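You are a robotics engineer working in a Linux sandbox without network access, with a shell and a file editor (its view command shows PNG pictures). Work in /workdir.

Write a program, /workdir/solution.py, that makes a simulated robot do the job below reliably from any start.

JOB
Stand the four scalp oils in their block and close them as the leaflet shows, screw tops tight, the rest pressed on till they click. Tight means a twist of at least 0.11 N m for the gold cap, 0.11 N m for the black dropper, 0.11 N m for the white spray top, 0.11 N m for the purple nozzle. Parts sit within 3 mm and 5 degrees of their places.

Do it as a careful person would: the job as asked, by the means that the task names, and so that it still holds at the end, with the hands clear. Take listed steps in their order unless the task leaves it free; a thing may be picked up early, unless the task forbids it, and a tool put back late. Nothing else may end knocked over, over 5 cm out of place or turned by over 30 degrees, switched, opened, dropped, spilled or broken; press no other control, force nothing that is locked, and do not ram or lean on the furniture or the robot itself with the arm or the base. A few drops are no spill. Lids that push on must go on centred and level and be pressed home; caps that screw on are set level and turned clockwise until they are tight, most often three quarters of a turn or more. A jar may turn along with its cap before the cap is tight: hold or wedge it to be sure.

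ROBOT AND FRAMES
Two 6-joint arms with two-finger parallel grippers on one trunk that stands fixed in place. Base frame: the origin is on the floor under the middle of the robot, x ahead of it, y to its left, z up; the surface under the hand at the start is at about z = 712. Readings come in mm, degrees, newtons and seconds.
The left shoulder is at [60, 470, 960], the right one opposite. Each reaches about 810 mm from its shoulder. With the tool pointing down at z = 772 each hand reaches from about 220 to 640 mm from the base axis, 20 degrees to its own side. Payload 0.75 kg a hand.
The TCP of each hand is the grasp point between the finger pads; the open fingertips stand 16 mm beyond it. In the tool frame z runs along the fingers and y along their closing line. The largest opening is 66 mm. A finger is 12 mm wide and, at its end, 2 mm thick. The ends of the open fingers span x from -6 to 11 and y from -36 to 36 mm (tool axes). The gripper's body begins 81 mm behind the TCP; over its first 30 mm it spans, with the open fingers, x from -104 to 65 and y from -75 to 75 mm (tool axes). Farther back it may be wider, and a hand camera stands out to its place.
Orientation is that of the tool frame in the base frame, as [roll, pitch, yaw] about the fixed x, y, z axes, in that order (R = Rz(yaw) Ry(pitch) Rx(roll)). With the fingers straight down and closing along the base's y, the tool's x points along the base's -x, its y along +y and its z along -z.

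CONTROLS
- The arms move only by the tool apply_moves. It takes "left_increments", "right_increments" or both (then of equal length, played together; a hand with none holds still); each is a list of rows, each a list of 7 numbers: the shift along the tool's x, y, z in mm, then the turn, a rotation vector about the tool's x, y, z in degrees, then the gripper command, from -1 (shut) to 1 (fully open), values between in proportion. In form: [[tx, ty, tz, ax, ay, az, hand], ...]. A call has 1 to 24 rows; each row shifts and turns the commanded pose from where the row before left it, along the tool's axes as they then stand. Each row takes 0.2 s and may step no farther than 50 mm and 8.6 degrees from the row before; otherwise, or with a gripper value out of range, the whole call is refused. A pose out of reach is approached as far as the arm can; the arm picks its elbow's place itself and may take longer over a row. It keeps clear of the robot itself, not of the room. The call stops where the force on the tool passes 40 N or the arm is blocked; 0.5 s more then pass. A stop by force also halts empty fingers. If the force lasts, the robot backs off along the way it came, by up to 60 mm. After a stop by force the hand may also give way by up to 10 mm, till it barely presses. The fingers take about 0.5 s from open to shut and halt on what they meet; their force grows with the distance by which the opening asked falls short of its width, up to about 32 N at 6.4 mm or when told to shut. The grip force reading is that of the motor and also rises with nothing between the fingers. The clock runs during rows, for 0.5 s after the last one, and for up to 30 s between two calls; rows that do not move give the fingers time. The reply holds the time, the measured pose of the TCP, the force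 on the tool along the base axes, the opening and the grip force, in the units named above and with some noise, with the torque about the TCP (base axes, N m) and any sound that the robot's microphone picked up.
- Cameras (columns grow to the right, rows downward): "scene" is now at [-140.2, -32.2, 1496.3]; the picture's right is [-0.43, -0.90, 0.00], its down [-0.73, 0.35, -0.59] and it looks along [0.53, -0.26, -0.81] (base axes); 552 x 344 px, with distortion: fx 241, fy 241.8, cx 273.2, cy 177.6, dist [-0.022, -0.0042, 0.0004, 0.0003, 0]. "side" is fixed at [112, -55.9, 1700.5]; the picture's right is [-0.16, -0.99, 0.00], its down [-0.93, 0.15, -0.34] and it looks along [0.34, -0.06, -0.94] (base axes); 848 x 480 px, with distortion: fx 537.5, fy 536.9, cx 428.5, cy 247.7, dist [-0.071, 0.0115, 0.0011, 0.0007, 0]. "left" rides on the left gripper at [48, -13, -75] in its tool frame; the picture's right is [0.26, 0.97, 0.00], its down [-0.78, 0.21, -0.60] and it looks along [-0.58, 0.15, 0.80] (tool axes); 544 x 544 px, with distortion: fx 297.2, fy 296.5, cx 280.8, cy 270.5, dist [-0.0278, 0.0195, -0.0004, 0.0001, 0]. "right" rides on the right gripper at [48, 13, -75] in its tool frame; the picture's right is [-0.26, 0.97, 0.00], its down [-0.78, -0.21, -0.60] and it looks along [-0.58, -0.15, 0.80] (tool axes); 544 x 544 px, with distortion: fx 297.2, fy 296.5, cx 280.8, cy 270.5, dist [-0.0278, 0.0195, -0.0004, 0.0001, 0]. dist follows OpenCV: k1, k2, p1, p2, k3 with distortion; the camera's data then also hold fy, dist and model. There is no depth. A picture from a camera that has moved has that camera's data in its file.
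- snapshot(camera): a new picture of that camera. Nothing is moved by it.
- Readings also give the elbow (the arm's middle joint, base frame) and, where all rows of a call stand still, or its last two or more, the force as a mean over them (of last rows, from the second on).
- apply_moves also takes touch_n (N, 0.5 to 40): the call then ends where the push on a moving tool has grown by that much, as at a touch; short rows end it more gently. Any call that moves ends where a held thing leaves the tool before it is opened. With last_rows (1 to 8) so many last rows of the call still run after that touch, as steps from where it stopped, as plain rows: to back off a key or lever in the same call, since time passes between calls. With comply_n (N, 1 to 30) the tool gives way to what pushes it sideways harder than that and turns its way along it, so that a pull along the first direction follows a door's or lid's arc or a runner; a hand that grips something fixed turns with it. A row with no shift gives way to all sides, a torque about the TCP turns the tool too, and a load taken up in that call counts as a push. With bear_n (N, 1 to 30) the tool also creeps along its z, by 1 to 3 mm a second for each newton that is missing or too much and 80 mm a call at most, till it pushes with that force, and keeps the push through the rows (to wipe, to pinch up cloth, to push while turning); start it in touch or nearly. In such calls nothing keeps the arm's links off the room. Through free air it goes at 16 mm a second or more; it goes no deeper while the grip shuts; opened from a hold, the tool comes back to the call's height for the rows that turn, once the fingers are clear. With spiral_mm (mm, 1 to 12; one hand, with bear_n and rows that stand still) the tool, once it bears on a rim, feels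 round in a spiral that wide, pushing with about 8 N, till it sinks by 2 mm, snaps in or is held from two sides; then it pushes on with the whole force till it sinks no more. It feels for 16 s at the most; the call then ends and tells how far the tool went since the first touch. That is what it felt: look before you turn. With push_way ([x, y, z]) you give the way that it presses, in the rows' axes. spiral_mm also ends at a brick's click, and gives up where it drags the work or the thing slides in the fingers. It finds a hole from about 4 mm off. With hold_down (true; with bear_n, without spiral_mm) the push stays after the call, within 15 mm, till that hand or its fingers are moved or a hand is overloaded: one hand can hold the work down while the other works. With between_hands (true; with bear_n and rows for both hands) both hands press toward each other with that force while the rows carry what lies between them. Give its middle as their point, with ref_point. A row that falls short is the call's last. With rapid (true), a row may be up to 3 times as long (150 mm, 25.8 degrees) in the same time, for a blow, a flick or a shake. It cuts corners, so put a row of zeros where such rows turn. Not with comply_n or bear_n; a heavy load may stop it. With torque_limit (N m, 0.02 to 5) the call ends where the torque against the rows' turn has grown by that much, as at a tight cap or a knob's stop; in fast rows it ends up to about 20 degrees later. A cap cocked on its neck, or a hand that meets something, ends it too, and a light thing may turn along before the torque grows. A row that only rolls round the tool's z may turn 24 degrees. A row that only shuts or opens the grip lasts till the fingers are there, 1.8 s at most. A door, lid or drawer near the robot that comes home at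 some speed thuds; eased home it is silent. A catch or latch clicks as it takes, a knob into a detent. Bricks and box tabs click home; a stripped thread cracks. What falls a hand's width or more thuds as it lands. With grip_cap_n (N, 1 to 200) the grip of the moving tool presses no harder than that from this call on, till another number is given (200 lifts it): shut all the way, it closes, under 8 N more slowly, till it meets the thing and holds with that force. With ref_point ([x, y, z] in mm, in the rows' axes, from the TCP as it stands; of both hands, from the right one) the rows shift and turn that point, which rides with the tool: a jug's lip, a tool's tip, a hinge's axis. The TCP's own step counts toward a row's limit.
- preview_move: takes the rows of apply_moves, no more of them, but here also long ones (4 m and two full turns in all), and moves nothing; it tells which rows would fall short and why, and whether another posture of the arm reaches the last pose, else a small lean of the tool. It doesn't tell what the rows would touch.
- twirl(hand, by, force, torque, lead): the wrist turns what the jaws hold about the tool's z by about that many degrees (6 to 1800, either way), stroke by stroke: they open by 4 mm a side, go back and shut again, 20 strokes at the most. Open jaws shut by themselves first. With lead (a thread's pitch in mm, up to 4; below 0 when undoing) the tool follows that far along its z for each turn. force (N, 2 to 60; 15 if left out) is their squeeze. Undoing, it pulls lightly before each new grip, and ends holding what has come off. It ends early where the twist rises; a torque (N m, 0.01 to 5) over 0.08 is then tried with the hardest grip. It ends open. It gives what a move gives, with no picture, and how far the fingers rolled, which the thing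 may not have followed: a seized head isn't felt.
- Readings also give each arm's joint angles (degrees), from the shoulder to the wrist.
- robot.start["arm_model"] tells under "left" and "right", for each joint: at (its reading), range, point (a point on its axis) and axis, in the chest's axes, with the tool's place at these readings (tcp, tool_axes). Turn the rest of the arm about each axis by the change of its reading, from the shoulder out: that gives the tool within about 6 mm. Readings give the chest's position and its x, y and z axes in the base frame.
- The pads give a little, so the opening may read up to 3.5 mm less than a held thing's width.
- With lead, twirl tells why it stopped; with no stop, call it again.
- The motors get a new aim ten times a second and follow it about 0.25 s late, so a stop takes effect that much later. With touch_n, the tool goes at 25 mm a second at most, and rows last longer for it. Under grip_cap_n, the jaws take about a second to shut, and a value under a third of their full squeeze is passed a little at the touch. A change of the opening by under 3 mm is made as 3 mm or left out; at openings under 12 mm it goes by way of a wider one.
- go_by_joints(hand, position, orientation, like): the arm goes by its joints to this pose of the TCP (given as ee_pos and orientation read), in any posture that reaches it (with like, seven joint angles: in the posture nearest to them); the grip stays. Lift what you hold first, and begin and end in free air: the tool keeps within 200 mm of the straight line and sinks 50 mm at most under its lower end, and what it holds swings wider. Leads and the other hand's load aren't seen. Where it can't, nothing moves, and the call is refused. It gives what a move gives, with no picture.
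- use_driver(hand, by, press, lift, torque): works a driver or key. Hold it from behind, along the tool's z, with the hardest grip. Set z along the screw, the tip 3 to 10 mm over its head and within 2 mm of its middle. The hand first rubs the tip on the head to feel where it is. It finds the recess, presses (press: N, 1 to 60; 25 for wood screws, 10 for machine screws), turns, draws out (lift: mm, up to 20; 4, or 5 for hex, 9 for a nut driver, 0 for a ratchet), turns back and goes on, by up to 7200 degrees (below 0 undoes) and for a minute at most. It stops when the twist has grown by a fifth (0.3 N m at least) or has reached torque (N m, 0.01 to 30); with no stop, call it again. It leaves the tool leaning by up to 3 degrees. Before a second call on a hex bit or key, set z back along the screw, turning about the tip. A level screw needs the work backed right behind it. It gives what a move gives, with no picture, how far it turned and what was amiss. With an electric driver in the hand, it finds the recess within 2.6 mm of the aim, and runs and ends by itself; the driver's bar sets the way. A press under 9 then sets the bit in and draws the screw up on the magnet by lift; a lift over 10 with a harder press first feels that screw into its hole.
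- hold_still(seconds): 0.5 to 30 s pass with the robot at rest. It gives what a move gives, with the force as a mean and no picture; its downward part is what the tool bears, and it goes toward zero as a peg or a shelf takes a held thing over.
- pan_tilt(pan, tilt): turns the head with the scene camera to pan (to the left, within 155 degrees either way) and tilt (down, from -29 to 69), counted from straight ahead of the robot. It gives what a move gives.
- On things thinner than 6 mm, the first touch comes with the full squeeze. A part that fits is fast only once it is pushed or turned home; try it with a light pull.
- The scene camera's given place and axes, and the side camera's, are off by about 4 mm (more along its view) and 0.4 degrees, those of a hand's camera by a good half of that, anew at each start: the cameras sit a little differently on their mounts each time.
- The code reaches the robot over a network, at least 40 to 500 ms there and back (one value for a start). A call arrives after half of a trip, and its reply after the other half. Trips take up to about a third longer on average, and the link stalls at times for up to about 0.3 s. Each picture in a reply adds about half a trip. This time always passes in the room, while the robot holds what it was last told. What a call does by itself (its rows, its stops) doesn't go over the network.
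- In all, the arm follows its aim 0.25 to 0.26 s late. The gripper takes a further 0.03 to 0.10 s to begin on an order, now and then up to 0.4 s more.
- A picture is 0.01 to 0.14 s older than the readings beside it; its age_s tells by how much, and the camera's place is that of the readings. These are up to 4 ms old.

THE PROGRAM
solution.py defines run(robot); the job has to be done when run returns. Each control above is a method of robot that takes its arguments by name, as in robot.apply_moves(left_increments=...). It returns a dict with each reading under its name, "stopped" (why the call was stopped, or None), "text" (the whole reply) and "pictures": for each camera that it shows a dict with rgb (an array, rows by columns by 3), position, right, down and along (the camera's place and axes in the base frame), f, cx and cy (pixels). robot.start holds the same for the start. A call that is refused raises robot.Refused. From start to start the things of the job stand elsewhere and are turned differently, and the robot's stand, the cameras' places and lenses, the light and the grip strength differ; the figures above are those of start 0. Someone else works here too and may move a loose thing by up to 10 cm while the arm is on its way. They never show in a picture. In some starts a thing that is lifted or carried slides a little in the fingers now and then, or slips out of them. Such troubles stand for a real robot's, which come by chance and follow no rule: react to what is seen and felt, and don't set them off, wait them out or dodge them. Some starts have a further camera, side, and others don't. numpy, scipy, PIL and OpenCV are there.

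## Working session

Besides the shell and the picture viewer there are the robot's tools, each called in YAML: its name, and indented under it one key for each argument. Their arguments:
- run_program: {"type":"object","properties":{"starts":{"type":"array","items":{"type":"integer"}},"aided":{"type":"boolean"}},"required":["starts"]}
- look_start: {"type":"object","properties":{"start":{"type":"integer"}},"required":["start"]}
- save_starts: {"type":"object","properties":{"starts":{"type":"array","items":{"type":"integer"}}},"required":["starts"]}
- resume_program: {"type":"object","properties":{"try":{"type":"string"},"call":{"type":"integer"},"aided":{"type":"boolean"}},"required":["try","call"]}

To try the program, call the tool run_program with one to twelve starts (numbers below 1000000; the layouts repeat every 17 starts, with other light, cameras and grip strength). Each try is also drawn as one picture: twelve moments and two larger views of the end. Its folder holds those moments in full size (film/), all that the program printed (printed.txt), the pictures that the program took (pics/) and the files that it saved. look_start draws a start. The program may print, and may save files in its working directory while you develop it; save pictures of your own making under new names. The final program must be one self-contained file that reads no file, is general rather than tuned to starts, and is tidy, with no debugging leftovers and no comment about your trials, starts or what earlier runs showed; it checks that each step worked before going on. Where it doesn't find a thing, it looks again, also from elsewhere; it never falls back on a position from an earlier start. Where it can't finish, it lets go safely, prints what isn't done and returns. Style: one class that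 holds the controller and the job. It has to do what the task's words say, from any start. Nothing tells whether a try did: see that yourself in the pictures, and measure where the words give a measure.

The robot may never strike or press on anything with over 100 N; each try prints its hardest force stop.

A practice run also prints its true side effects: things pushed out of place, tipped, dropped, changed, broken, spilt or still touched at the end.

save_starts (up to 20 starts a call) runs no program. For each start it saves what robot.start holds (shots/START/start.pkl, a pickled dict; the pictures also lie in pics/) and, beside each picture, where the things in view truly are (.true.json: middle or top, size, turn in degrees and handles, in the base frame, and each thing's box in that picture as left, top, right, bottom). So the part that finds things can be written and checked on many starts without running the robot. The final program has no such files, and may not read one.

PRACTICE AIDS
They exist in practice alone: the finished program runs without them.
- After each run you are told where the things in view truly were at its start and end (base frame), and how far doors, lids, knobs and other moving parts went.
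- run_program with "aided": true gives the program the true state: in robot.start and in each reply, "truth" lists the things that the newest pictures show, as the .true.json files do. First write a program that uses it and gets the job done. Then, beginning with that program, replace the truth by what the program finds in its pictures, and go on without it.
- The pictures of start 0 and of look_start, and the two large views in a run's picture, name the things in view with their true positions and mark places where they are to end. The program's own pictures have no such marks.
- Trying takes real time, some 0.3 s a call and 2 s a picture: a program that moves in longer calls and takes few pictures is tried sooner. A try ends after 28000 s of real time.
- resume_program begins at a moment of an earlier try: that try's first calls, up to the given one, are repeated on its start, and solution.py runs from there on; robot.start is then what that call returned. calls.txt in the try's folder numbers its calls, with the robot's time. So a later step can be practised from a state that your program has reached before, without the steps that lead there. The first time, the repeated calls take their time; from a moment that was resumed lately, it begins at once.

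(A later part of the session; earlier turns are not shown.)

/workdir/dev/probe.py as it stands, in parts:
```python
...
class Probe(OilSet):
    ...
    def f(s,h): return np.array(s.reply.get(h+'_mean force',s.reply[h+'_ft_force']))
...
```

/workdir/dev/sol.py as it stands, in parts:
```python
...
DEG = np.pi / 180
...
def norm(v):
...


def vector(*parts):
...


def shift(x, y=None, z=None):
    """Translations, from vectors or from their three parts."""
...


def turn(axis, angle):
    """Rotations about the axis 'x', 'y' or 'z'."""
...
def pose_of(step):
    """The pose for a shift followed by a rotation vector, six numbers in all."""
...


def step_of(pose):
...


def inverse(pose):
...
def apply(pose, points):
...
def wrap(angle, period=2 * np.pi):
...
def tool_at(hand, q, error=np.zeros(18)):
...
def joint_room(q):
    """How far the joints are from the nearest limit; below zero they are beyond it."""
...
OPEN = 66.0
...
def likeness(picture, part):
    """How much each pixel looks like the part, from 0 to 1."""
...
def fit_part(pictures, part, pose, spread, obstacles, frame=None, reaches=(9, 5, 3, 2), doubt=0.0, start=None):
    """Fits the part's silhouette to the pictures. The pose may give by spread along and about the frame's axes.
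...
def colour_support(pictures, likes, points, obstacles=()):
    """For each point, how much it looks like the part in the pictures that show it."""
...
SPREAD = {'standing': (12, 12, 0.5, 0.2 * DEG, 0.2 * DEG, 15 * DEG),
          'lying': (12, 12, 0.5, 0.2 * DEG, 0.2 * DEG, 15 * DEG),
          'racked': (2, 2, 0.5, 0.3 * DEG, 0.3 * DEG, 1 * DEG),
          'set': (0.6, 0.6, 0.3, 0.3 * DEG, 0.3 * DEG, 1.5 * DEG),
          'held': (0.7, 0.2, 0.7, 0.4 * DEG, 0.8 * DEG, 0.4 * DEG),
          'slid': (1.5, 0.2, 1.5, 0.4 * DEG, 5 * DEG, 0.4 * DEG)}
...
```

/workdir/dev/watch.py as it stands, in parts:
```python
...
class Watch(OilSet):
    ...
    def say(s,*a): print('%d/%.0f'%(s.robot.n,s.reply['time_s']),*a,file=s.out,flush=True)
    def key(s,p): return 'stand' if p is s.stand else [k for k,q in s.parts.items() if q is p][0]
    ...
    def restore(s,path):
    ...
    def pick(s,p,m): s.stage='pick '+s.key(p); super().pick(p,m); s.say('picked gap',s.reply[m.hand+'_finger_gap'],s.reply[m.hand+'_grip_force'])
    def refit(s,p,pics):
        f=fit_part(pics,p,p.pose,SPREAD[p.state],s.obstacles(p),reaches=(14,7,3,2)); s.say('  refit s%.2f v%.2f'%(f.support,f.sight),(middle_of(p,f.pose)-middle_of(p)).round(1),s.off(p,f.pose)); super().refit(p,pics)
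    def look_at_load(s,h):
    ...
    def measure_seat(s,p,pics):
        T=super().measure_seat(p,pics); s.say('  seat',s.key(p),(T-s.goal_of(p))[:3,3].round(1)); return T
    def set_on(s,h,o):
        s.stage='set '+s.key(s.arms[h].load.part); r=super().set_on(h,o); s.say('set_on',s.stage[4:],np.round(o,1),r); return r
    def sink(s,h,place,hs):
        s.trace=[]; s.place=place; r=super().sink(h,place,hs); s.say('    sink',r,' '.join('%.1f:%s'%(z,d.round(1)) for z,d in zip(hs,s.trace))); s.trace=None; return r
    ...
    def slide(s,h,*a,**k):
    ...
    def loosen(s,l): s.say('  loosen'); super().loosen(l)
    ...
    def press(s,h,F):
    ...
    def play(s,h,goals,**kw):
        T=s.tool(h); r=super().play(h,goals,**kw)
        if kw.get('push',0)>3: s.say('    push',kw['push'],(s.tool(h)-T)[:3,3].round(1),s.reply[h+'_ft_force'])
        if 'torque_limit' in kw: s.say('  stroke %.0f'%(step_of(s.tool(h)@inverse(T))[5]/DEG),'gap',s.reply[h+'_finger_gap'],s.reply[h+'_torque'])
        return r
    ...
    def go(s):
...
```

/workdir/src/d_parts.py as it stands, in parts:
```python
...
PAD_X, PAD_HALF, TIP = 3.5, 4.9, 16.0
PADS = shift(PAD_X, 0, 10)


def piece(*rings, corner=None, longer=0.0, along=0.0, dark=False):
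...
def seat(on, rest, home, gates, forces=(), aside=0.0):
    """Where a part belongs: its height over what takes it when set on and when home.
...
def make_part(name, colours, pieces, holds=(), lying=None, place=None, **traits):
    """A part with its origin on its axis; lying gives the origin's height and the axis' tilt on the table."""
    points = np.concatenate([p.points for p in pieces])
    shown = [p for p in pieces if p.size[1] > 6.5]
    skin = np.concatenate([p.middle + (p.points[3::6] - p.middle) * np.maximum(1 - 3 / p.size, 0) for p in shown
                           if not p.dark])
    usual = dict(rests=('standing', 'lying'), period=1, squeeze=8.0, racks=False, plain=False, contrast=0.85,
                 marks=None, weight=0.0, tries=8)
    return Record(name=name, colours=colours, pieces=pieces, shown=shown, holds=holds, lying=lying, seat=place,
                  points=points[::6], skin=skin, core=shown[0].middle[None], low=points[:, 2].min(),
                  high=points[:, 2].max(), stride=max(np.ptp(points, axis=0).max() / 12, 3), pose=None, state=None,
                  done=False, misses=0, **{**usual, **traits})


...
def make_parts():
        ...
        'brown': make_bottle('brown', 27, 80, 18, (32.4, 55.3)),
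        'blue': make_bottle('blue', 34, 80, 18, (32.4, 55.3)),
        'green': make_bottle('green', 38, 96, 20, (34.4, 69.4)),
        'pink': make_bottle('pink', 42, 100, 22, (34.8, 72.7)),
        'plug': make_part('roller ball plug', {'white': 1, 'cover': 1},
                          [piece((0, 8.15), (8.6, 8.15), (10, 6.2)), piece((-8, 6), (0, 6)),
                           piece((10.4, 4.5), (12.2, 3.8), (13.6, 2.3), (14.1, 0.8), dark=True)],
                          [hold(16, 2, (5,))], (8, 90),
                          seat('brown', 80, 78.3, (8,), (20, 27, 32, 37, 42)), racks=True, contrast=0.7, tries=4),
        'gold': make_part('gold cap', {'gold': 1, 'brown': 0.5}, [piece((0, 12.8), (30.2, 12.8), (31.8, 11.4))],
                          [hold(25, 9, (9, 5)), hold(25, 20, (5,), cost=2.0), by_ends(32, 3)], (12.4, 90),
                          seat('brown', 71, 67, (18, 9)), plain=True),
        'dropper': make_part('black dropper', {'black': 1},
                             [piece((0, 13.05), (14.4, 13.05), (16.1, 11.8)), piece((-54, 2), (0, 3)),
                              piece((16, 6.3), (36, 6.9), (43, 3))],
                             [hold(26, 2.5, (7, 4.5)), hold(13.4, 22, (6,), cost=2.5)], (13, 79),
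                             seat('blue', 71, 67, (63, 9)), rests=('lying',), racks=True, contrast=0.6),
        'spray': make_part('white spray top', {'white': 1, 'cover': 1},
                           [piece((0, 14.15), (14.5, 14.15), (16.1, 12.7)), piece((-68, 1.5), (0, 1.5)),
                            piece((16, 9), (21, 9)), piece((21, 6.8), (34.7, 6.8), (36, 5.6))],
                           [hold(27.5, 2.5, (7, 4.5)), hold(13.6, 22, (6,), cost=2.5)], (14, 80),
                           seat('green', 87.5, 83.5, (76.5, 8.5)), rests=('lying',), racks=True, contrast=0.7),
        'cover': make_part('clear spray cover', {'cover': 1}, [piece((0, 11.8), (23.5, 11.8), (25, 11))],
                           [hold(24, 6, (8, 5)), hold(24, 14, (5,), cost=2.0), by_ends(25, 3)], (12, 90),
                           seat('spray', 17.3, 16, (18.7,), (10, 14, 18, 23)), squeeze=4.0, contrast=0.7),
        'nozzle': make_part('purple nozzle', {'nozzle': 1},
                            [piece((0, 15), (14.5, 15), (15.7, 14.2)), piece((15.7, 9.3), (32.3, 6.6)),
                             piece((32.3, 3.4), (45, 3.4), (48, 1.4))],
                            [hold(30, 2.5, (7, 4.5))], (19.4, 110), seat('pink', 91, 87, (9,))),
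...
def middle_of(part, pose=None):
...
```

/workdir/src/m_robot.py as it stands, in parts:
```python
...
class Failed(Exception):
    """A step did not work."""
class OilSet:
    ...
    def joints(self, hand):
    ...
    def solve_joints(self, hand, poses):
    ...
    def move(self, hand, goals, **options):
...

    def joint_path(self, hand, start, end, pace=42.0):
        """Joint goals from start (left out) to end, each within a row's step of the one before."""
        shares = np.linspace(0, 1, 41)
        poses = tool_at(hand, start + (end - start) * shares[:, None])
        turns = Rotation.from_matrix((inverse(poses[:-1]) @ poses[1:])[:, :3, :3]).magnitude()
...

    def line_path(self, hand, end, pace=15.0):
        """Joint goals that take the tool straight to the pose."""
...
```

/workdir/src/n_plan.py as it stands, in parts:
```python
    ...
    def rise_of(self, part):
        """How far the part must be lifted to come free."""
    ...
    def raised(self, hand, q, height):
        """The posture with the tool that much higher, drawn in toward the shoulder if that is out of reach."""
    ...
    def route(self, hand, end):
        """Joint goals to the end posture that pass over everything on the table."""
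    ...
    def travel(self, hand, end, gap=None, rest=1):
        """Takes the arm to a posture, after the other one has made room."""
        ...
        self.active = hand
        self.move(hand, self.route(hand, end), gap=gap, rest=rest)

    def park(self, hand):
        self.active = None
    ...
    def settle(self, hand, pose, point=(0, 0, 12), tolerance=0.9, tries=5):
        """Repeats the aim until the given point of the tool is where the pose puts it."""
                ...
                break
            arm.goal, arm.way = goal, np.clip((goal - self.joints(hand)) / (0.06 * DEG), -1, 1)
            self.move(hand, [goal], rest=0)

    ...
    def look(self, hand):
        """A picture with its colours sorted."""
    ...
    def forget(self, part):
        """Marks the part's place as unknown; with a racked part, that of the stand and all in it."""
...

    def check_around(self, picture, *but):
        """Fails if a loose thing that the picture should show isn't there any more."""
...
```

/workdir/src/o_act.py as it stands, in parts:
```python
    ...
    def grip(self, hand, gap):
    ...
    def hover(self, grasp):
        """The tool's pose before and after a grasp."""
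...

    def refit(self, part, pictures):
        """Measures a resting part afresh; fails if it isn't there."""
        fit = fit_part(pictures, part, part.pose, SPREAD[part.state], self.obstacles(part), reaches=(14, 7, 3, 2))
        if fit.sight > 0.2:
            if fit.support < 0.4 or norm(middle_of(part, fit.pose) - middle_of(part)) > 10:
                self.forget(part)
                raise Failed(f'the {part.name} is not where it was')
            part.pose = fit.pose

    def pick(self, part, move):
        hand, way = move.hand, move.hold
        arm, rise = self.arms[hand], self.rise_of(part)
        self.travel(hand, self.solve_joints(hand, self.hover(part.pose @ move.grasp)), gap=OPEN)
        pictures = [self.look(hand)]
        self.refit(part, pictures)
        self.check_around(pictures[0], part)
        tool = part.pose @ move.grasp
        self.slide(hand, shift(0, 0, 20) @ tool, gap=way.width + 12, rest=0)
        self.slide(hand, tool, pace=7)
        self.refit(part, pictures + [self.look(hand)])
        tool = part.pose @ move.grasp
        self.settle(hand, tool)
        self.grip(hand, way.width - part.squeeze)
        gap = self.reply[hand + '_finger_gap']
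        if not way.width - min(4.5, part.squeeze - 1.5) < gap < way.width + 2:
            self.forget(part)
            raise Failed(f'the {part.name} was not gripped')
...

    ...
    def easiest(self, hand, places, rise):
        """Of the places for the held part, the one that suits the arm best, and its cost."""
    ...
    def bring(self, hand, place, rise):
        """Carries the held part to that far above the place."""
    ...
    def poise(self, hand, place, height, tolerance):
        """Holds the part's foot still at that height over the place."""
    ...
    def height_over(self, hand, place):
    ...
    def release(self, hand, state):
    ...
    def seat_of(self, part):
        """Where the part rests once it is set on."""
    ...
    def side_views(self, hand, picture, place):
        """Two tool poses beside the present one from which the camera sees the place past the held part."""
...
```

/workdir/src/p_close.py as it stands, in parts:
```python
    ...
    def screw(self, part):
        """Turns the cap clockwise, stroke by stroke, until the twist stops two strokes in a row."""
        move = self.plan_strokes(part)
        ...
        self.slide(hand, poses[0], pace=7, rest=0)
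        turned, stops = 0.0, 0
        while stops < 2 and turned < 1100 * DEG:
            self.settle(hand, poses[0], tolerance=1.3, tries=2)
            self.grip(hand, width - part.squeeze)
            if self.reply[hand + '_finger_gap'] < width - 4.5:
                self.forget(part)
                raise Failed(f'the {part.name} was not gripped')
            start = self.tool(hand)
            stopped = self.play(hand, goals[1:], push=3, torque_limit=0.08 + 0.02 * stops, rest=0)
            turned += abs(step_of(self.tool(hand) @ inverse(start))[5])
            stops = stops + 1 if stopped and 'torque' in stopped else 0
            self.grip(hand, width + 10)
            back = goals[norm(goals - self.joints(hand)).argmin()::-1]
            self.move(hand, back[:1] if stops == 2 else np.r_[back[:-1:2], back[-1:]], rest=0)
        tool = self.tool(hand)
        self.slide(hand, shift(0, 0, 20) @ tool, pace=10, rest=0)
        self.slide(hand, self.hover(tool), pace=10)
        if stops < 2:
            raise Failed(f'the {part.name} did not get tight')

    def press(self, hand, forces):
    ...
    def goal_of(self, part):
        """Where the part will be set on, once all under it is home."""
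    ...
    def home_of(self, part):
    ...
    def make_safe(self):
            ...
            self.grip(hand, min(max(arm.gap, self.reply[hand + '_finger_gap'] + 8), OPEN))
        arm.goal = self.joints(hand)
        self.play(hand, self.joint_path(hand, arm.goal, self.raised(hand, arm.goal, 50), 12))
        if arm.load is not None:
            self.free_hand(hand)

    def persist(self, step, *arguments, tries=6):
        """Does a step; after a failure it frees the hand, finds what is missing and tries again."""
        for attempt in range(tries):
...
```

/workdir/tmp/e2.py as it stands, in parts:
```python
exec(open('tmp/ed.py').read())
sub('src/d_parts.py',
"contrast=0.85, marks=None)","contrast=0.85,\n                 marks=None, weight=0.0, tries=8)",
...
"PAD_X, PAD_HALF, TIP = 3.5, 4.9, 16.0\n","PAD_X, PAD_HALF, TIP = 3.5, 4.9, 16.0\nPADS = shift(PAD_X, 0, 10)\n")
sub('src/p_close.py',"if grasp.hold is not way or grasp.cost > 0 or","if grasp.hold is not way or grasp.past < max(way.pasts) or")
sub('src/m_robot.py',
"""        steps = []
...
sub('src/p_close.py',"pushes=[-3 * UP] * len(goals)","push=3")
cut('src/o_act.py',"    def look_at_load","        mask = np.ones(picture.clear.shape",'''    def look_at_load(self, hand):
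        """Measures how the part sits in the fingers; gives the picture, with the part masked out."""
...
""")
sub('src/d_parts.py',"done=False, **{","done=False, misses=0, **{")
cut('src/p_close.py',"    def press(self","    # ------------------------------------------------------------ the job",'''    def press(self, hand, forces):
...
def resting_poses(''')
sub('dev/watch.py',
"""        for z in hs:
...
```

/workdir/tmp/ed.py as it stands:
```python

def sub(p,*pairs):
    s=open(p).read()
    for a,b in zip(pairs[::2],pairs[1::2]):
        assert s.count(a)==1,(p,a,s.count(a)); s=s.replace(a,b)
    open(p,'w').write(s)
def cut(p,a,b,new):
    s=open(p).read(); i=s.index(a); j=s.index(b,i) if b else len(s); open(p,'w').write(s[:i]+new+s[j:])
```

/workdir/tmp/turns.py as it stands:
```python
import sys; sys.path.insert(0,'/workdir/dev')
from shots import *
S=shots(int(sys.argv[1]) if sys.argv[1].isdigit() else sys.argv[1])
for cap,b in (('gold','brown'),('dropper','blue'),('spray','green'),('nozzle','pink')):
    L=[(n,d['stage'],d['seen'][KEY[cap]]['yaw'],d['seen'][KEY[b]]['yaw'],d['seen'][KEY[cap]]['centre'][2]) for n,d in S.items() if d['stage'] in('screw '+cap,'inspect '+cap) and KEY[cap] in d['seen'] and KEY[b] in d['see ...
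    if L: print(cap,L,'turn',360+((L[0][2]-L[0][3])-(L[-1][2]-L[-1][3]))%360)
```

```bash
cd /workdir; cat > tmp/e3.py <<'EOF'
exec(open('tmp/ed.py').read())
sub('src/d_parts.py',"seat('brown', 80, 78.3, (8,),","seat('brown', 81.4, 80, (6.6,),","contrast=0.7, tries=4)","contrast=0.7, tries=5)",
"seat('brown', 71, 67, (18, 9))","seat('brown', 71, 67, (18, 9))","(13, 79),","(13, 88.5),","(14, 80),","(14, 88.5),","done=False, misses=0, **{","done=False, **{")
sub('src/n_plan.py',"""        self.move(hand, self.route(hand, end), gap=gap, rest=rest)
""","""        self.move(hand, self.route(hand, end), gap=gap, rest=rest)
        self.trim(hand, 0.7)
""",
"""                break
            arm.goal, arm.way = goal,""","""                break
            self.trim(hand, 0.35)
            arm.goal, arm.way = goal,""")
sub('src/m_robot.py',"    def joint_path(self",'''    def trim(self, hand, share):
        """Puts a share of the tool's distance from its goal down to a wrong notion of the commanded pose."""
        arm = self.arms[hand]
        arm.aim = arm.aim @ pose_of(step_of(inverse(tool_at(hand, arm.goal)) @ tool_at(hand, self.joints(hand))) * share)

    def joint_path(self''')
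cut('src/n_plan.py',"    def check_around",None,'''    def check_place(self, part, picture):
        """Fails if the picture should show the part and doesn't."""
        obstacles = self.obstacles(part)
        fit = fit_part([picture], part, part.pose, SPREAD[part.state], obstacles, reaches=(6, 3))
        colour = colour_support([picture], [likeness(picture, part)], apply(part.pose, part.skin), obstacles).mean()
        if fit.sight > 0.5 and fit.support < 0.15 and colour < 0.3:
            self.forget(part)
            raise Failed(f'the {part.name} is not where it was')

    def check_around(self, picture):
        """Checks the places of the loose things near the hand."""
        for part in (self.stand, *self.parts.values()):
            if part.state in ('standing', 'lying') and norm(middle_of(part) - picture.tool[:3, 3]) < 220:
                self.check_place(part, picture)
''')
cut('src/o_act.py',"    def refit","        self.settle(hand, tool)\n",'''    def refit(self, part, pictures):
        """Measures a resting part afresh; fails if it isn't there in the last picture."""
        self.check_place(part, pictures[-1])
        last, fit = (fit_part(views, part, part.pose, SPREAD[part.state], self.obstacles(part), reaches=(14, 7, 3, 2))
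                     for views in (pictures[-1:], pictures))
        if fit.sight > 0.2:
            moved = [norm(middle_of(part, f.pose) - middle_of(part)) for f in (last, fit) if f.support > 0.4]
            if not moved or max(moved) > (10 if len(pictures) == 1 else 4):
                self.forget(part)
                raise Failed(f'the {part.name} is not where it was')
            part.pose = fit.pose

    def pick(self, part, move):
        hand, way = move.hand, move.hold
        arm, rise = self.arms[hand], self.rise_of(part)
        self.travel(hand, self.solve_joints(hand, self.hover(part.pose @ move.grasp)), gap=OPEN)
        pictures = [self.look(hand)]
        self.refit(part, pictures)
        self.check_around(pictures[0])
        for height, pace in ((20, 15), (0, 7)):
            self.slide(hand, shift(0, 0, height) @ part.pose @ move.grasp, pace, gap=way.width + 12)
            self.trim(hand, 0.4)
            pictures.append(self.look(hand))
            self.refit(part, pictures)
        tool = part.pose @ move.grasp
''')
cut('src/o_act.py',"    def set_on",None,'''    def aim_at_seat(self, hand, pictures, place):
        """Looks again at the held part and its seat; gives the place measured afresh, turned as before."""
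        part = self.arms[hand].load.part
        pictures.append(self.look_at_load(hand))
        measured = self.measure_seat(part, pictures[:3] + pictures[3:][-2:])
        yaw = wrap(step_of(measured @ inverse(place))[5], 90 * DEG) if part.period == 90 else 0.0
        place = shift(measured[:3, 3]) @ turn('z', yaw) @ shift(-place[:3, 3]) @ place
        if not self.easiest(hand, [place], 20)[1] < 30:
            raise Failed(f'the {part.name} has slid in the fingers')
        return place

    def pass_gate(self, hand, pictures, place, gate):
        """Lowers the held part past an edge; where it catches, it is lifted and tried again round about."""
        load = self.arms[hand].load
        for k in range(load.part.tries):
            self.poise(hand, place, gate + 4.5, 2)
            place = self.aim_at_seat(hand, pictures, place)
            aside = (k > 1) * min(0.4 + k / 4, 2.2) * vector(np.cos(2.4 * k), np.sin(2.4 * k), 0)
            self.poise(hand, shift(aside) @ place, gate + 2.5, 0.6 if gate < 40 else 1.5)
            if self.sink(hand, shift(aside) @ place, gate - np.array([2.2, 4.5])):
                return shift(aside) @ place
            self.loosen(load)
        raise Failed(f'the {load.part.name} would not go on')

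    def insert(self, hand):
        """Sets the held part on its seat, presses it home if it is one that clicks, and lets go."""
        part = self.arms[hand].load.part
        gates, places = part.seat.gates, self.seat_of(part) @ turn('z', np.arange(0, 360, max(part.period, 5)) * DEG)
        best, cost = self.easiest(hand, places, part.seat.rise)
        if not cost < 25:
            raise Failed(f'the {part.name} is held badly for its place')
        self.bring(hand, places[best], part.seat.rise)
        pictures, self.clicked = [self.look_at_load(hand)], False
        for pose in self.side_views(hand, pictures[0], places[best]):
            self.slide(hand, pose)
            pictures.append(self.look_at_load(hand))
        place = self.aim_at_seat(hand, pictures, places[best])
        self.poise(hand, place, part.seat.rise - 4, 3)
        for gate in gates:
            place = self.pass_gate(hand, pictures, place, gate)
        self.sink(hand, place, np.r_[np.arange(gates[-1] - 8, 2, -6), 0.5, -2])
        self.look_at_load(hand)
        if self.height_over(hand, place) > min(gates[-1] / 2, 4.5):
            raise Failed(f'the {part.name} did not go all the way down')
        self.press(hand, part.seat.forces)
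        self.release(hand, 'set')
        part.pose = self.seat_of(part)
''')
cut('src/p_close.py',"        turned, stops = 0.0, 0","        tool = self.tool(hand)\n        self.slide(hand, shift(0, 0, 20) @ tool, pace=10, rest=0)",'''        turned, stops = 0.0, 0
        while stops < 3 and turned < 1100 * DEG:
            self.settle(hand, poses[0], tolerance=1.3, tries=2)
            self.grip(hand, width - part.squeeze)
            if self.reply[hand + '_finger_gap'] < width - 4.5:
                self.forget(part)
                raise Failed(f'the {part.name} was not gripped')
            start = self.tool(hand)
            if stops == 2:
                self.tighten(hand, goals)
                stops = 3
            else:
                stopped = self.play(hand, goals[1:], push=3, torque_limit=(0.08, TIGHT + 0.01)[stops], rest=0)
                stops = stops + 1 if stopped and 'torque' in stopped else 0
            turned += abs(step_of(self.tool(hand) @ inverse(start))[5])
            self.grip(hand, width + 10)
            back = goals[norm(goals - self.joints(hand)).argmin()::-1]
            self.move(hand, back[:1] if stops == 3 else np.r_[back[:-1:2], back[-1:]], rest=0)
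''')
sub('src/p_close.py',"        if stops < 2:\n            raise Failed(f'the {part.name} did not get tight')\n",'''        if stops < 3:
            raise Failed(f'the {part.name} did not get tight')

    def tighten(self, hand, goals):
        """Draws a cap up in small steps, since the arm springs back a little from a stop by torque."""
        twists = []
        for goal in np.stack([(goals[:4] + goals[1:5]) / 2, goals[1:5]], 1).reshape(-1, 6):
            self.move(hand, [goal], push=3, rest=0)
            twists.append(self.reply[hand + '_torque'][2])
            if twists[-1] - twists[0] > TIGHT + 0.07:
                break
''',"until the twist stops two strokes in a row.","until the twist stops two strokes in a row, and draws it up.",
"""        arm.goal = self.joints(hand)
        self.play(hand, self.joint_path(hand, arm.goal, self.raised(hand, arm.goal, 50), 12))
""","""        arm.goal = self.joints(hand)
        rise = 50 - (arm.load.part.low if arm.load else 0)
        path = self.line_path(hand, shift(0, 0, rise) @ self.tool(hand), 10)
        if joint_room(path).min() < -2 * DEG:
            path = self.joint_path(hand, arm.goal, self.raised(hand, arm.goal, rise), 12)
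        self.play(hand, path)
""")
sub('src/d_parts.py',"PADS = shift(PAD_X, 0, 10)\n","PADS = shift(PAD_X, 0, 10)\nTIGHT = 0.11  # N m\n")
sub('dev/watch.py',"""    def set_on(s,h,o):
        s.stage='set '+s.key(s.arms[h].load.part); r=super().set_on(h,o); s.say('set_on',s.stage[4:],np.round(o,1),r); return r
""","""    def insert(s,h): s.stage='set '+s.key(s.arms[h].load.part); super().insert(h); s.say('inserted',s.stage[4:])
    def tighten(s,h,g): s.tw=[]; super().tighten(h,g); s.say('  tighten',s.tw,s.reply[h+'_grip_force']); s.tw=None
    tw=None
    def trim(s,h,k):
        d=(tool_at(h,s.joints(h))-tool_at(h,s.arms[h].goal))[:3,3]
        if norm(d)>3.5: s.say('    off',h,k,d.round(1),(s.arms[h].goal/DEG).round())
        super().trim(h,k)
""","        if kw.get('push',0)>3:","        if s.tw is not None: s.tw.append(s.reply[h+'_torque'][2])\n        if kw.get('push',0)>3:",
"f=fit_part(pics,p,p.pose,SPREAD[p.state],s.obstacles(p),reaches=(14,7,3,2)); s.say(","f=fit_part(pics[-1:],p,p.pose,SPREAD[p.state],s.obstacles(p),reaches=(14,7,3,2)); s.say(",
"T=super().measure_seat(p,pics); s.say('  seat',s.key(p),(T-s.goal_of(p))[:3,3].round(1)); return T","T=super().measure_seat(p,pics)\n        if not p.done: s.say('  seat',s.key(p),(T-s.goal_of(p))[:3,3].round(1))\n        return T")
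EOF
python3 tmp/e3.py; python3 dev/build.py; grep -n "state dropper" runs/025_start5/log.txt | head -1
cat > solution.py <<'EOF'
import sys; sys.path.insert(0,'/workdir/dev')
from watch import *
def run(robot):
    s=Watch(robot); s.restore('/workdir/runs/025_start5/state_756.pkl')
    s.parts['plug'].pose=s.home_of(s.parts['plug']); s.go()
EOF
head -5 runs/025_start5/calls.txt; sed -n '750,760p' runs/025_start5/calls.txt
```

```text
95:756/1194 == state dropper
1 0.9 s go_by_joints
2 3.6 s apply_moves
3 4.6 s go_by_joints
4 7.5 s apply_moves
5 10.6 s apply_moves
750 1183.2 s apply_moves
751 1184.4 s apply_moves
752 1186.2 s apply_moves
753 1189.2 s apply_moves
754 1189.5 s snapshot
755 1193.5 s apply_moves
756 1193.8 s snapshot
757 1197.3 s apply_moves
758 1200.7 s apply_moves
759 1201.0 s snapshot
760 1202.9 s apply_moves
```

resume_program:
  try: "025_start5"
  call: 756
  aided: true

```text
start 5: the program ran to its end; ended at 1827 s after 371 calls; force stops 0; side effects: none; picture: runs/026_start5/film.png
truly, at the start (base frame, mm): brown square bottle middle [444.0, 304.0, 752.0], turned 31.0 degrees; blue square bottle middle [570.0, 216.0, 752.0], turned 146.0 degrees; green square bottle middle [618.0, 338.0, 760.0], turned -14.0 degrees; pink square bottle middle [317.0, 157.0, 762.0], turned -107.0 degrees; roller ball plug middle [409.0, -142.0, 795.0], turned 13.0 degrees; gold cap middle [590.0, 107.0, 724.0], turned -65.0 degrees; black dropper middle [422.0, -196.0, 787.0], turned 13.0 degrees; white spray top middle [435.0, -249.0, 776.0], turned 13.0 degrees; clear spray cover middle [313.0, 62.0, 724.0], turned 140.0 degrees; purple nozzle middle [290.0, -161.0, 723.0], turned -65.0 degrees; red tip cap middle [530.0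, -261.0, 719.0], turned 71.0 degrees; dropper stand middle [422.0, -196.0, 752.0], turned -77.0 degrees; marble bottle block middle [446.0, 90.0, 729.0], turned -90.0 degrees; brass leg middle [296.0, -400.0, 765.0], turned 0.0 degrees; brass leg middle [296.0, -450.0, 765.0], turned 0.0 degrees
truly, at the end (base frame, mm): brown square bottle middle [446.0, 186.0, 760.0], turned 2.0 degrees; blue square bottle middle [446.0, 124.0, 760.0], turned 88.0 degrees; green square bottle middle [446.0, 60.0, 768.0], turned -91.0 degrees; pink square bottle middle [446.0, -6.0, 770.0], turned -91.0 degrees; roller ball plug middle [446.0, 186.0, 803.0], turned 98.0 degrees; gold cap middle [446.0, 186.0, 803.0], turned 166.0 degrees; black dropper middle [446.0, 124.0, 782.0], turned -117.0 degrees; white spray top middle [446.0, 60.0, 787.0], turned 178.0 degrees; clear spray cover middle [446.0, 60.0, 832.0], turned -150.0 degrees; purple nozzle middle [446.0, -6.0, 831.0], turned -57.0 degrees; red tip cap middle [446.0, -6.0, 850.0], turned 81.0 degrees; brass leg middle [296.0, -500.0, 765.0], turned 0.0 degrees; brass leg middle [296.0, -450.0, 765.0], turned 0.0 degrees; brass leg middle [296.0, -550.0, 765.0], turned 0.0 degrees; brass leg middle [296.0, -400.0, 765.0], turned 0.0 degrees; leg block middle [296.0, -475.0, 722.0], turned -90.0 degrees
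All four oils stand closed in their block.
calls 1127 pics 61 sim 1826.5 real 341 cpu 23
```

```bash
cd /workdir; grep -v "  sight" runs/026_start5/log.txt | cut -c1-150 | grep -v "load s\|refit"; python3 tmp/turns.py 26
```

```text
756/1194 == state fetch
756/1194 == state dropper
756/1194 plan dropper right lean 45 w 26 set [447. 125. 791.] cost 7.5 0.2s
758/1202     off right 0.7 [ 2.8  3.8 -0.1] [ 56.  18. 121. -77.  39. 122.]
770/1217 picked gap 25.2 22.8
777/1225   seat dropper [ 1.3 -0.1  0.1]
782/1232     off right 0.35 [1.5 0.9 4. ] [ 60.  54.  49. -16.  34.  23.]
784/1233   seat dropper [ 1.3 -0.1  0.2]
787/1237     sink True 60.8:[-0.7  0.4 61. ] 58.5:[-1.   0.2 56.9]
789/1239   seat dropper [ 1.3 -0.2  0.2]
797/1248     sink True 6.8:[ 0.4 -1.2  5.8] 4.5:[ 0.2 -1.4  2.8]
799/1250     sink False 0.5:[-0.2  0.3  1. ] -2.0:[0.4 1.2 0.9]
804/1257 inserted dropper
804/1257 strokes left lean 0 span 165 score 1.1
807/1265   seat dropper [0.6 0.7 0.4]
807/1265 seated dropper 4.5 err [-0.2  0.7  0.4] tilt 0/0 
813/1279   stroke -165 gap 24.4 [0.09, 0.02, 0.01]
819/1298   stroke -165 gap 24.7 [-0.04, 0.11, 0.04]
823/1312   stroke -165 gap 25.0 [-0.04, -0.06, 0.0]
827/1321   ! apply_moves  stopped in row 7 (left hand): the torque grew by the amount asked; the commanded pose is n
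827/1324   stroke -36 gap 24.7 [-0.15, -0.17, -0.1]
832/1330   ! apply_moves  stopped in row 4 (left hand): the torque grew by the amount asked; the commanded pose is n
832/1332   stroke -11 gap 24.7 [-0.12, -0.1, 0.0]
838/1339   tighten [0.02, 0.2] 22.5
846/1352   seat dropper [ 0.4 -0.1  0. ]
846/1352 seated dropper 0.6 err [ 0.6 -0.1  0.2] tilt 0/0 
846/1352 == state spray
846/1352 plan spray right lean 35 w 27.5 set [447.  61. 808.] cost 4.8 0.1s
848/1360     off right 0.7 [-3.9 -0.6 -2.3] [ 15.  19. 111.  42.  50. -98.]
856/1371 picked gap 26.5 22.5
857/1374     off right 0.7 [-5.7  1.5  0.3] [ 51.  45.  53.  14.  51. -26.]
863/1379   seat spray [1.  0.5 0.3]
866/1383   seat spray [1.  0.5 0.3]
871/1389     sink True 74.3:[ 0.4  0.5 74.7] 72.0:[ 0.5  0.5 72.8]
876/1394   seat spray [1.  0.3 0.3]
883/1403     sink False 6.3:[1.1 1.1 8.6]
883/1403   loosen
885/1404   seat spray [1.1 0.1 0.4]
886/1406     off right 0.35 [1.9 1.8 3. ] [ 51.  51.  59.  18.  40. -32.]
893/1414     sink True 6.3:[ 0.1 -0.8  7.5] 4.0:[ 0.4 -1.3  3.6]
895/1416     sink False 0.5:[ 0.7 -1.1  1.6] -2.0:[ 0.6 -0.5  0.3]
900/1422 inserted spray
900/1422 strokes left lean 0 span 165 score 1.9
902/1430     off left 0.7 [-4.4 -1.6  0.9] [-48.  50.  44.   3.  87. -43.]
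903/1430   seat spray [ 1.3 -0.1  1. ]
903/1430 seated spray 4.1 err [ 0.6 -0.2  0.6] tilt 0/0 
909/1444   stroke -165 gap 26.5 [0.19, 0.1, 0.08]
913/1460   stroke -165 gap 27.0 [-0.1, -0.08, 0.02]
919/1478   stroke -165 gap 26.8 [-0.03, -0.03, 0.04]
923/1487   ! apply_moves  stopped in row 5 (left hand): the torque grew by the amount asked; the commanded pose is n
923/1490   stroke -31 gap 26.8 [-0.1, -0.11, -0.04]
928/1496   ! apply_moves  stopped in row 3 (left hand): the torque grew by the amount asked; the commanded pose is n
928/1497   stroke -7 gap 27.0 [0.05, 0.18, -0.12]
932/1502     off left 0.35 [ 1.7 -1.9  2.8] [-47.  53.  49.   3.  78. -43.]
938/1509   tighten [0.05, 0.21, 0.23, 0.38] 23.0
946/1522   seat spray [ 0.2 -0.   0.7]
946/1522 seated spray -0.2 err [0.3 0.1 1. ] tilt 0/0 
946/1522 == state cover
946/1522 plan cover left lean 10 w 24 set [447.  61. 821.] cost 4.1 0.1s
958/1543 picked gap 23.1 11.2
965/1551   seat cover [0.7 0.  0.2]
968/1556   seat cover [0.8 0.  0.3]
976/1565     sink True 16.5:[ 0.8  0.3 15.9] 14.2:[ 1.1  0.1 14.1]
979/1568     sink False 10.7:[ 1.1  0.5 11.8] 4.7:[1.3 0.2 5. ] 0.5:[ 1.1 -0.4  3.8]
981/1571     push 10 [-0.5 -0.2 -3.5] [1.4, -2.9, 6.5]
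982/1572     push 14 [-0.4  0.1  0. ] [-1.2, 1.1, 7.8]
983/1572   ! apply_moves ['heard: snap'] 
983/1574     push 18 [-0.2  0.3 -1.1] [-2.7, 1.8, 9.3]
983/1574 press True [-1.1  0.2 -4.6] [-2.7, 1.8, 9.3]
987/1579 inserted cover
988/1582     off left 0.7 [-1.6 -2.8  1.5] [-56.  28.  90.  31.  42.   7.]
991/1587   seat cover [0.5 0.  0.8]
991/1587 seated cover -0.1 err [ 0.2 -0.   0.7] tilt 2/0 
991/1587 == state nozzle
991/1587 plan nozzle right lean -70 w 30 set [447.  -5. 811.] cost 7.1 0.1s
1004/1609 picked gap 29.1 22.6
1012/1621   seat nozzle [ 1.2 -0.5  0.5]
1015/1625   seat nozzle [ 1.2 -0.5  0.4]
1021/1633     sink True 6.8:[-0.4 -0.2  6.5] 4.5:[0.  0.4 4.7]
1023/1635     sink False 0.5:[-0.  -0.   1.2] -2.0:[0.5 0.3 1. ]
1028/1641 inserted nozzle
1028/1641 strokes right lean 20 span 90 score 3.6
1030/1646   seat nozzle [1.  0.2 0.4]
1030/1646 seated nozzle 5.7 err [ 0.2 -0.3  1.1] tilt 0/0 
1034/1656   stroke -90 gap 28.9 [0.12, -0.06, 0.09]
1038/1667   stroke -90 gap 29.1 [0.05, -0.02, 0.04]
1042/1678   stroke -90 gap 28.6 [0.08, -0.04, 0.05]
1047/1690   stroke -90 gap 29.1 [0.17, -0.03, 0.07]
1051/1701   stroke -90 gap 28.6 [0.11, -0.14, 0.1]
1055/1708   ! apply_moves  stopped in row 12 (right hand): the torque grew by the amount asked; the commanded pose is
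1055/1712   stroke -86 gap 29.1 [-0.32, 0.06, -0.16]
1060/1720   ! apply_moves  stopped in row 3 (right hand): the torque grew by the amount asked; the commanded pose is 
1060/1721   stroke -4 gap 28.6 [0.03, -0.22, -0.22]
1072/1735   tighten [0.19, 0.32, 0.33, 0.33, 0.3, 0.32, 0.31, 0.35] 23.3
1082/1755   seat nozzle [ 1.2 -0.1 -0.2]
1082/1755 seated nozzle 0.4 err [ 1.4 -0.   0.2] tilt 0/0 
1082/1755 == state tip
1082/1755 plan tip right lean -80 w 13.6 set [447.  -5. 840.] cost 6.4 0.1s
1083/1761     off right 0.7 [-2.3 -2.4 -1.5] [  23.   50.   63.    2.   75. -134.]
1092/1772 picked gap 13.0 15.3
1099/1782   seat tip [1.1 0.4 0.7]
1102/1786   seat tip [1.1 0.4 0.7]
1108/1793     sink True 12.5:[-0.8 -0.7 11.6] 10.2:[-0.7 -0.4 10.5]
1111/1796     sink True 6.7:[-0.8 -0.6  5.4] 0.5:[-0.7 -0.6  0.4] -2.0:[ 0.1  0.4 -0.4]
1113/1798     push 8 [ 0.1 -0.3 -0.2] [-0.4, -1.2, 6.5]
1114/1800     push 12 [ 0.1  0.  -0.1] [-0.4, -1.5, 8.8]
1115/1800   ! apply_moves ['heard: snap'] 
1115/1801     push 16 [ 0.2 -0.9 -1. ] [0.1, -4.6, 11.1]
1115/1801 press True [ 0.4 -1.1 -1.3] [0.1, -4.6, 11.1]
1119/1807 inserted tip
1124/1818   seat tip [0.8 0.3 0.9]
1124/1818 seated tip 0.5 err [0.7 0.3 0.8] tilt 0/0 
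1124/1818 MAKE SAFE NoneType: None
dropper [(807, 'screw dropper', 65.0, 90.0, 786.0), (844, 'inspect dropper', -117.0, 88.0, 782.0), (846, 'inspect dropper', -117.0, 88.0, 782.0)] turn 540.0
spray [(903, 'screw spray', -1.0, -90.0, 792.0), (944, 'inspect spray', 177.0, -92.0, 787.0), (946, 'inspect spray', 177.0, -92.0, 787.0)] turn 540.0
nozzle [(1030, 'screw nozzle', 124.0, -90.0, 836.0), (1079, 'inspect nozzle', -58.0, -92.0, 831.0), (1082, 'inspect nozzle', -58.0, -92.0, 831.0)] turn 540.0
```

View /workdir/runs/026_start5/film.png

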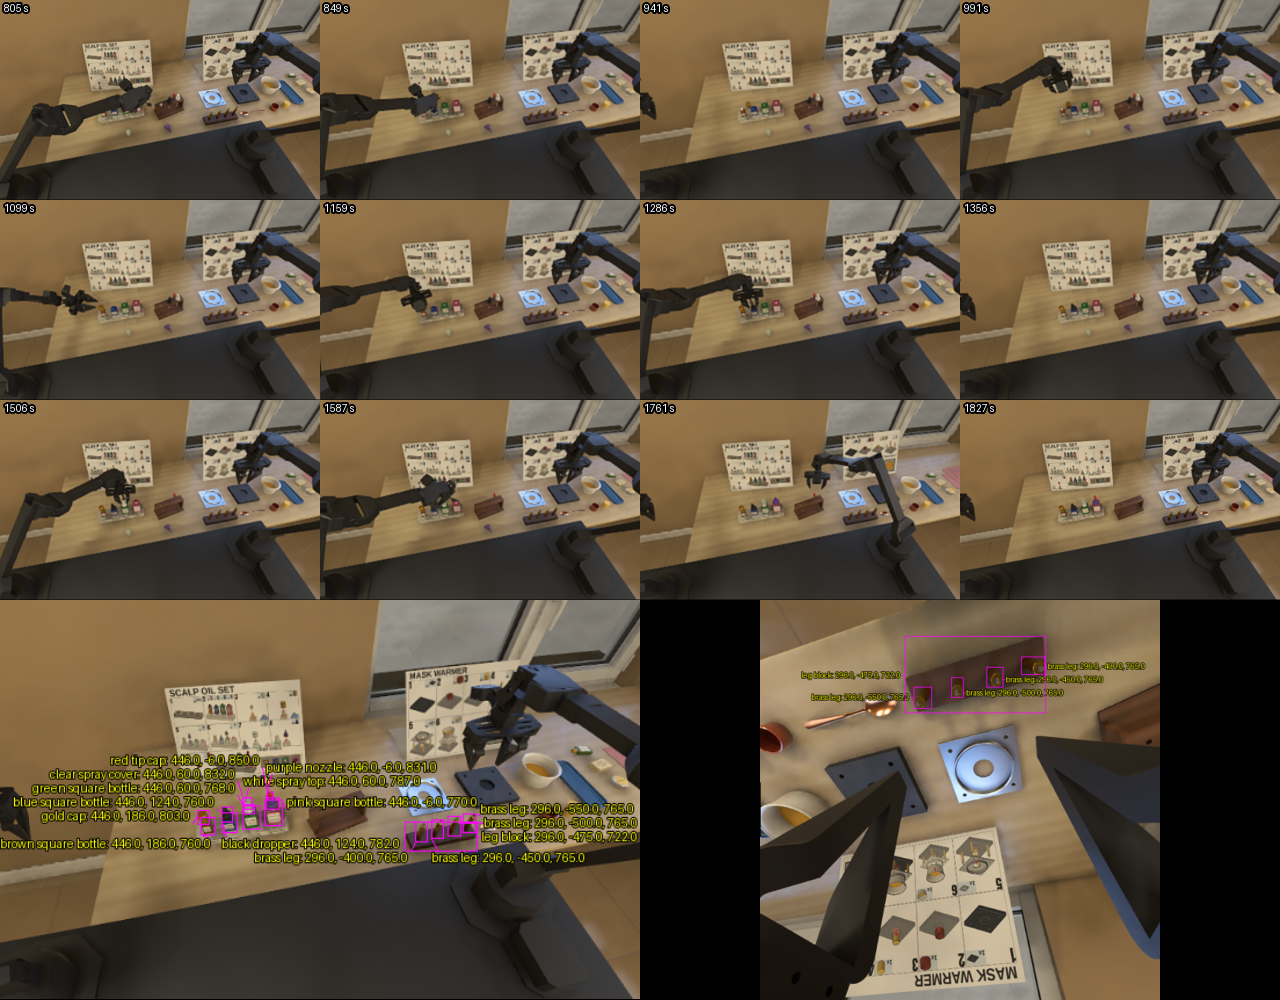

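```bash
cd /workdir; cat > tmp/aided.py <<'EOF'
import sys; sys.path.insert(0,'/workdir/dev')
from watch import *
def run(robot): Watch(robot).go()
EOF
cp tmp/aided.py solution.py
```

```text
(no output)
```

run_program:
  starts: [34,41,43]
  aided: true

```text
start 34: the program ran to its end; ended at 2086 s after 1420 calls; force stops 0; side effects: none; picture: runs/027_start34/film.png
truly, at the start (base frame, mm): brown square bottle middle [453.0, -65.0, 752.0], turned 140.0 degrees; blue square bottle middle [659.0, 83.0, 752.0], turned -73.0 degrees; green square bottle middle [455.0, 94.0, 760.0], turned 139.0 degrees; pink square bottle middle [654.0, -18.0, 762.0], turned -118.0 degrees; roller ball plug middle [556.0, -213.0, 795.0], turned 1.0 degrees; gold cap middle [357.0, -182.0, 724.0], turned -89.0 degrees; black dropper middle [557.0, -268.0, 787.0], turned 1.0 degrees; white spray top middle [558.0, -323.0, 776.0], turned 1.0 degrees; clear spray cover middle [388.0, 4.0, 724.0], turned -151.0 degrees; purple nozzle middle [617.0, -442.0, 723.0], turned 8.0 degrees; red tip cap middle [459.0, -173.0, 719.0], turned 151.0 degrees; dropper stand middle [557.0, -268.0, 752.0], turned -89.0 degrees; brass leg middle [396.0, -500.0, 765.0], turned 0.0 degrees; brass leg middle [396.0, -550.0, 765.0], turned 0.0 degrees; brass leg middle [396.0, -600.0, 765.0], turned 0.0 degrees; marble bottle block middle [546.0, -10.0, 729.0], turned -90.0 degrees
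truly, at the end (base frame, mm): brown square bottle middle [546.0, 86.0, 760.0], turned 87.0 degrees; blue square bottle middle [546.0, 24.0, 760.0], turned 88.0 degrees; green square bottle middle [547.0, -40.0, 768.0], turned 89.0 degrees; pink square bottle middle [546.0, -106.0, 770.0], turned 179.0 degrees; roller ball plug middle [546.0, 86.0, 803.0], turned 39.0 degrees; gold cap middle [546.0, 86.0, 803.0], turned -127.0 degrees; black dropper middle [546.0, 24.0, 782.0], turned -77.0 degrees; white spray top middle [547.0, -40.0, 787.0], turned 129.0 degrees; clear spray cover middle [547.0, -40.0, 832.0], turned 163.0 degrees; purple nozzle middle [546.0, -106.0, 831.0], turned -50.0 degrees; red tip cap middle [546.0, -106.0, 850.0], turned 142.0 degrees; brass leg middle [396.0, -500.0, 765.0], turned 0.0 degrees; brass leg middle [396.0, -550.0, 765.0], turned 0.0 degrees; brass leg middle [396.0, -600.0, 765.0], turned 0.0 degrees; brass leg middle [396.0, -650.0, 765.0], turned 0.0 degrees; leg block middle [396.0, -575.0, 722.0], turned -90.0 degrees
710 s: the blue bottle would not go on
740 s: the blue bottle left the fingers
884 s: the blue bottle did not go all the way down
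All four oils stand closed in their block.
calls 1420 pics 323 sim 2085.6 real 1142 cpu 166

start 41: the program ran to its end; ended at 1310 s after 827 calls; force stops 2, the hardest at 49 N; side effects: none; picture: runs/027_start41/film.png
truly, at the start (base frame, mm): brown square bottle middle [369.0, 146.0, 752.0], turned -36.0 degrees; blue square bottle middle [418.0, 417.0, 752.0], turned -104.0 degrees; green square bottle middle [606.0, 77.0, 760.0], turned 32.0 degrees; pink square bottle middle [365.0, 303.0, 762.0], turned -36.0 degrees; roller ball plug middle [416.0, -48.0, 795.0], turned -7.0 degrees; gold cap middle [541.0, 48.0, 724.0], turned 103.0 degrees; black dropper middle [410.0, -103.0, 787.0], turned -7.0 degrees; white spray top middle [403.0, -158.0, 776.0], turned -7.0 degrees; clear spray cover middle [504.0, -33.0, 724.0], turned -7.0 degrees; purple nozzle middle [247.0, -28.0, 723.0], turned 153.0 degrees; red tip cap middle [275.0, -124.0, 719.0], turned -71.0 degrees; dropper stand middle [410.0, -103.0, 752.0], turned -97.0 degrees; marble bottle block middle [446.0, 140.0, 729.0], turned -90.0 degrees; brass leg middle [296.0, -350.0, 765.0], turned 0.0 degrees; brass leg middle [296.0, -400.0, 765.0], turned 0.0 degrees; brass leg middle [296.0, -450.0, 765.0], turned 0.0 degrees
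truly, at the end (base frame, mm): brown square bottle middle [446.0, 236.0, 760.0], turned -3.0 degrees; blue square bottle middle [446.0, 174.0, 760.0], turned -92.0 degrees; green square bottle middle [446.0, 110.0, 768.0], turned -1.0 degrees; pink square bottle middle [446.0, 44.0, 770.0], turned -1.0 degrees; roller ball plug middle [446.0, 236.0, 803.0], turned 54.0 degrees; gold cap middle [446.0, 236.0, 803.0], turned -113.0 degrees; black dropper middle [446.0, 174.0, 782.0], turned -116.0 degrees; white spray top middle [446.0, 110.0, 787.0], turned 139.0 degrees; clear spray cover middle [446.0, 110.0, 832.0], turned -15.0 degrees; purple nozzle middle [446.0, 44.0, 831.0], turned -71.0 degrees; red tip cap middle [446.0, 44.0, 850.0], turned 102.0 degrees; brass leg middle [296.0, -500.0, 765.0], turned 0.0 degrees; brass leg middle [296.0, -450.0, 765.0], turned 0.0 degrees; brass leg middle [296.0, -400.0, 765.0], turned 0.0 degrees; brass leg middle [296.0, -350.0, 765.0], turned 0.0 degrees; leg block middle [296.0, -425.0, 722.0], turned -90.0 degrees
1046 s: the right arm was stopped in row 1 (right hand): the force on the tool passed its limit at 49 N (the readings are from after the stop); the commanded pose is now the measured one
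1059 s: the right arm was stopped in row 1 (right hand): the force on the tool passed its limit at 40 N (the readings are from after the stop); the commanded pose is now the measured one
All four oils stand closed in their block.
calls 827 pics 211 sim 1310.3 real 789 cpu 123

start 43: the program ran to its end; ended at 1683 s after 1290 calls; force stops 0; side effects: none; picture: runs/027_start43/film.png
truly, at the start (base frame, mm): brown square bottle middle [339.0, 178.0, 752.0], turned -4.0 degrees; blue square bottle middle [401.0, 491.0, 752.0], turned 129.0 degrees; green square bottle middle [241.0, 181.0, 760.0], turned 70.0 degrees; pink square bottle middle [339.0, 261.0, 762.0], turned 8.0 degrees; roller ball plug middle [509.0, -11.0, 795.0], turned -7.0 degrees; gold cap middle [552.0, 197.0, 724.0], turned -137.0 degrees; black dropper middle [502.0, -65.0, 787.0], turned -7.0 degrees; white spray top middle [495.0, -120.0, 776.0], turned -7.0 degrees; clear spray cover middle [522.0, 87.0, 724.0], turned -99.0 degrees; purple nozzle middle [235.0, 108.0, 723.0], turned -79.0 degrees; red tip cap middle [595.0, -178.0, 719.0], turned 17.0 degrees; dropper stand middle [502.0, -65.0, 752.0], turned -97.0 degrees; marble bottle block middle [446.0, 190.0, 729.0], turned -90.0 degrees; brass leg middle [296.0, -300.0, 765.0], turned 0.0 degrees; brass leg middle [296.0, -350.0, 765.0], turned 0.0 degrees; brass leg middle [296.0, -400.0, 765.0], turned 0.0 degrees
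truly, at the end (base frame, mm): brown square bottle middle [446.0, 286.0, 760.0], turned -3.0 degrees; blue square bottle middle [446.0, 224.0, 760.0], turned 88.0 degrees; green square bottle middle [447.0, 159.0, 768.0], turned 90.0 degrees; pink square bottle middle [445.0, 94.0, 770.0], turned 90.0 degrees; roller ball plug middle [446.0, 286.0, 803.0], turned -29.0 degrees; gold cap middle [446.0, 286.0, 803.0], turned -61.0 degrees; black dropper middle [446.0, 224.0, 782.0], turned -117.0 degrees; white spray top middle [447.0, 159.0, 787.0], turned -91.0 degrees; clear spray cover middle [335.0, -9.0, 724.0], turned 77.0 degrees; purple nozzle middle [235.0, 108.0, 723.0], turned -79.0 degrees; red tip cap middle [595.0, -178.0, 719.0], turned 17.0 degrees; brass leg middle [296.0, -450.0, 765.0], turned 0.0 degrees; brass leg middle [296.0, -400.0, 765.0], turned 0.0 degrees; brass leg middle [296.0, -350.0, 765.0], turned 0.0 degrees; copper spoon middle [296.0, -592.0, 720.0], turned 90.0 degrees; brass leg middle [296.0, -300.0, 765.0], turned 0.0 degrees
360 s: the left arm was stopped in row 14 (left hand): the held thing left the tool; the commanded pose is now the measured one
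877 s: the white spray top is not where it was
983 s: the white spray top is not where it was
1207 s: the clear spray cover is not where it was
1356 s: the clear spray cover would not go on
1437 s: the clear spray cover would not go on
1518 s: the clear spray cover would not go on
1596 s: the clear spray cover would not go on
1668 s: the clear spray cover would not go on
Stopped: a step failed too often
Not done: clear spray cover, purple nozzle, red tip cap
calls 1290 pics 351 sim 1682.9 real 1055 cpu 182
```

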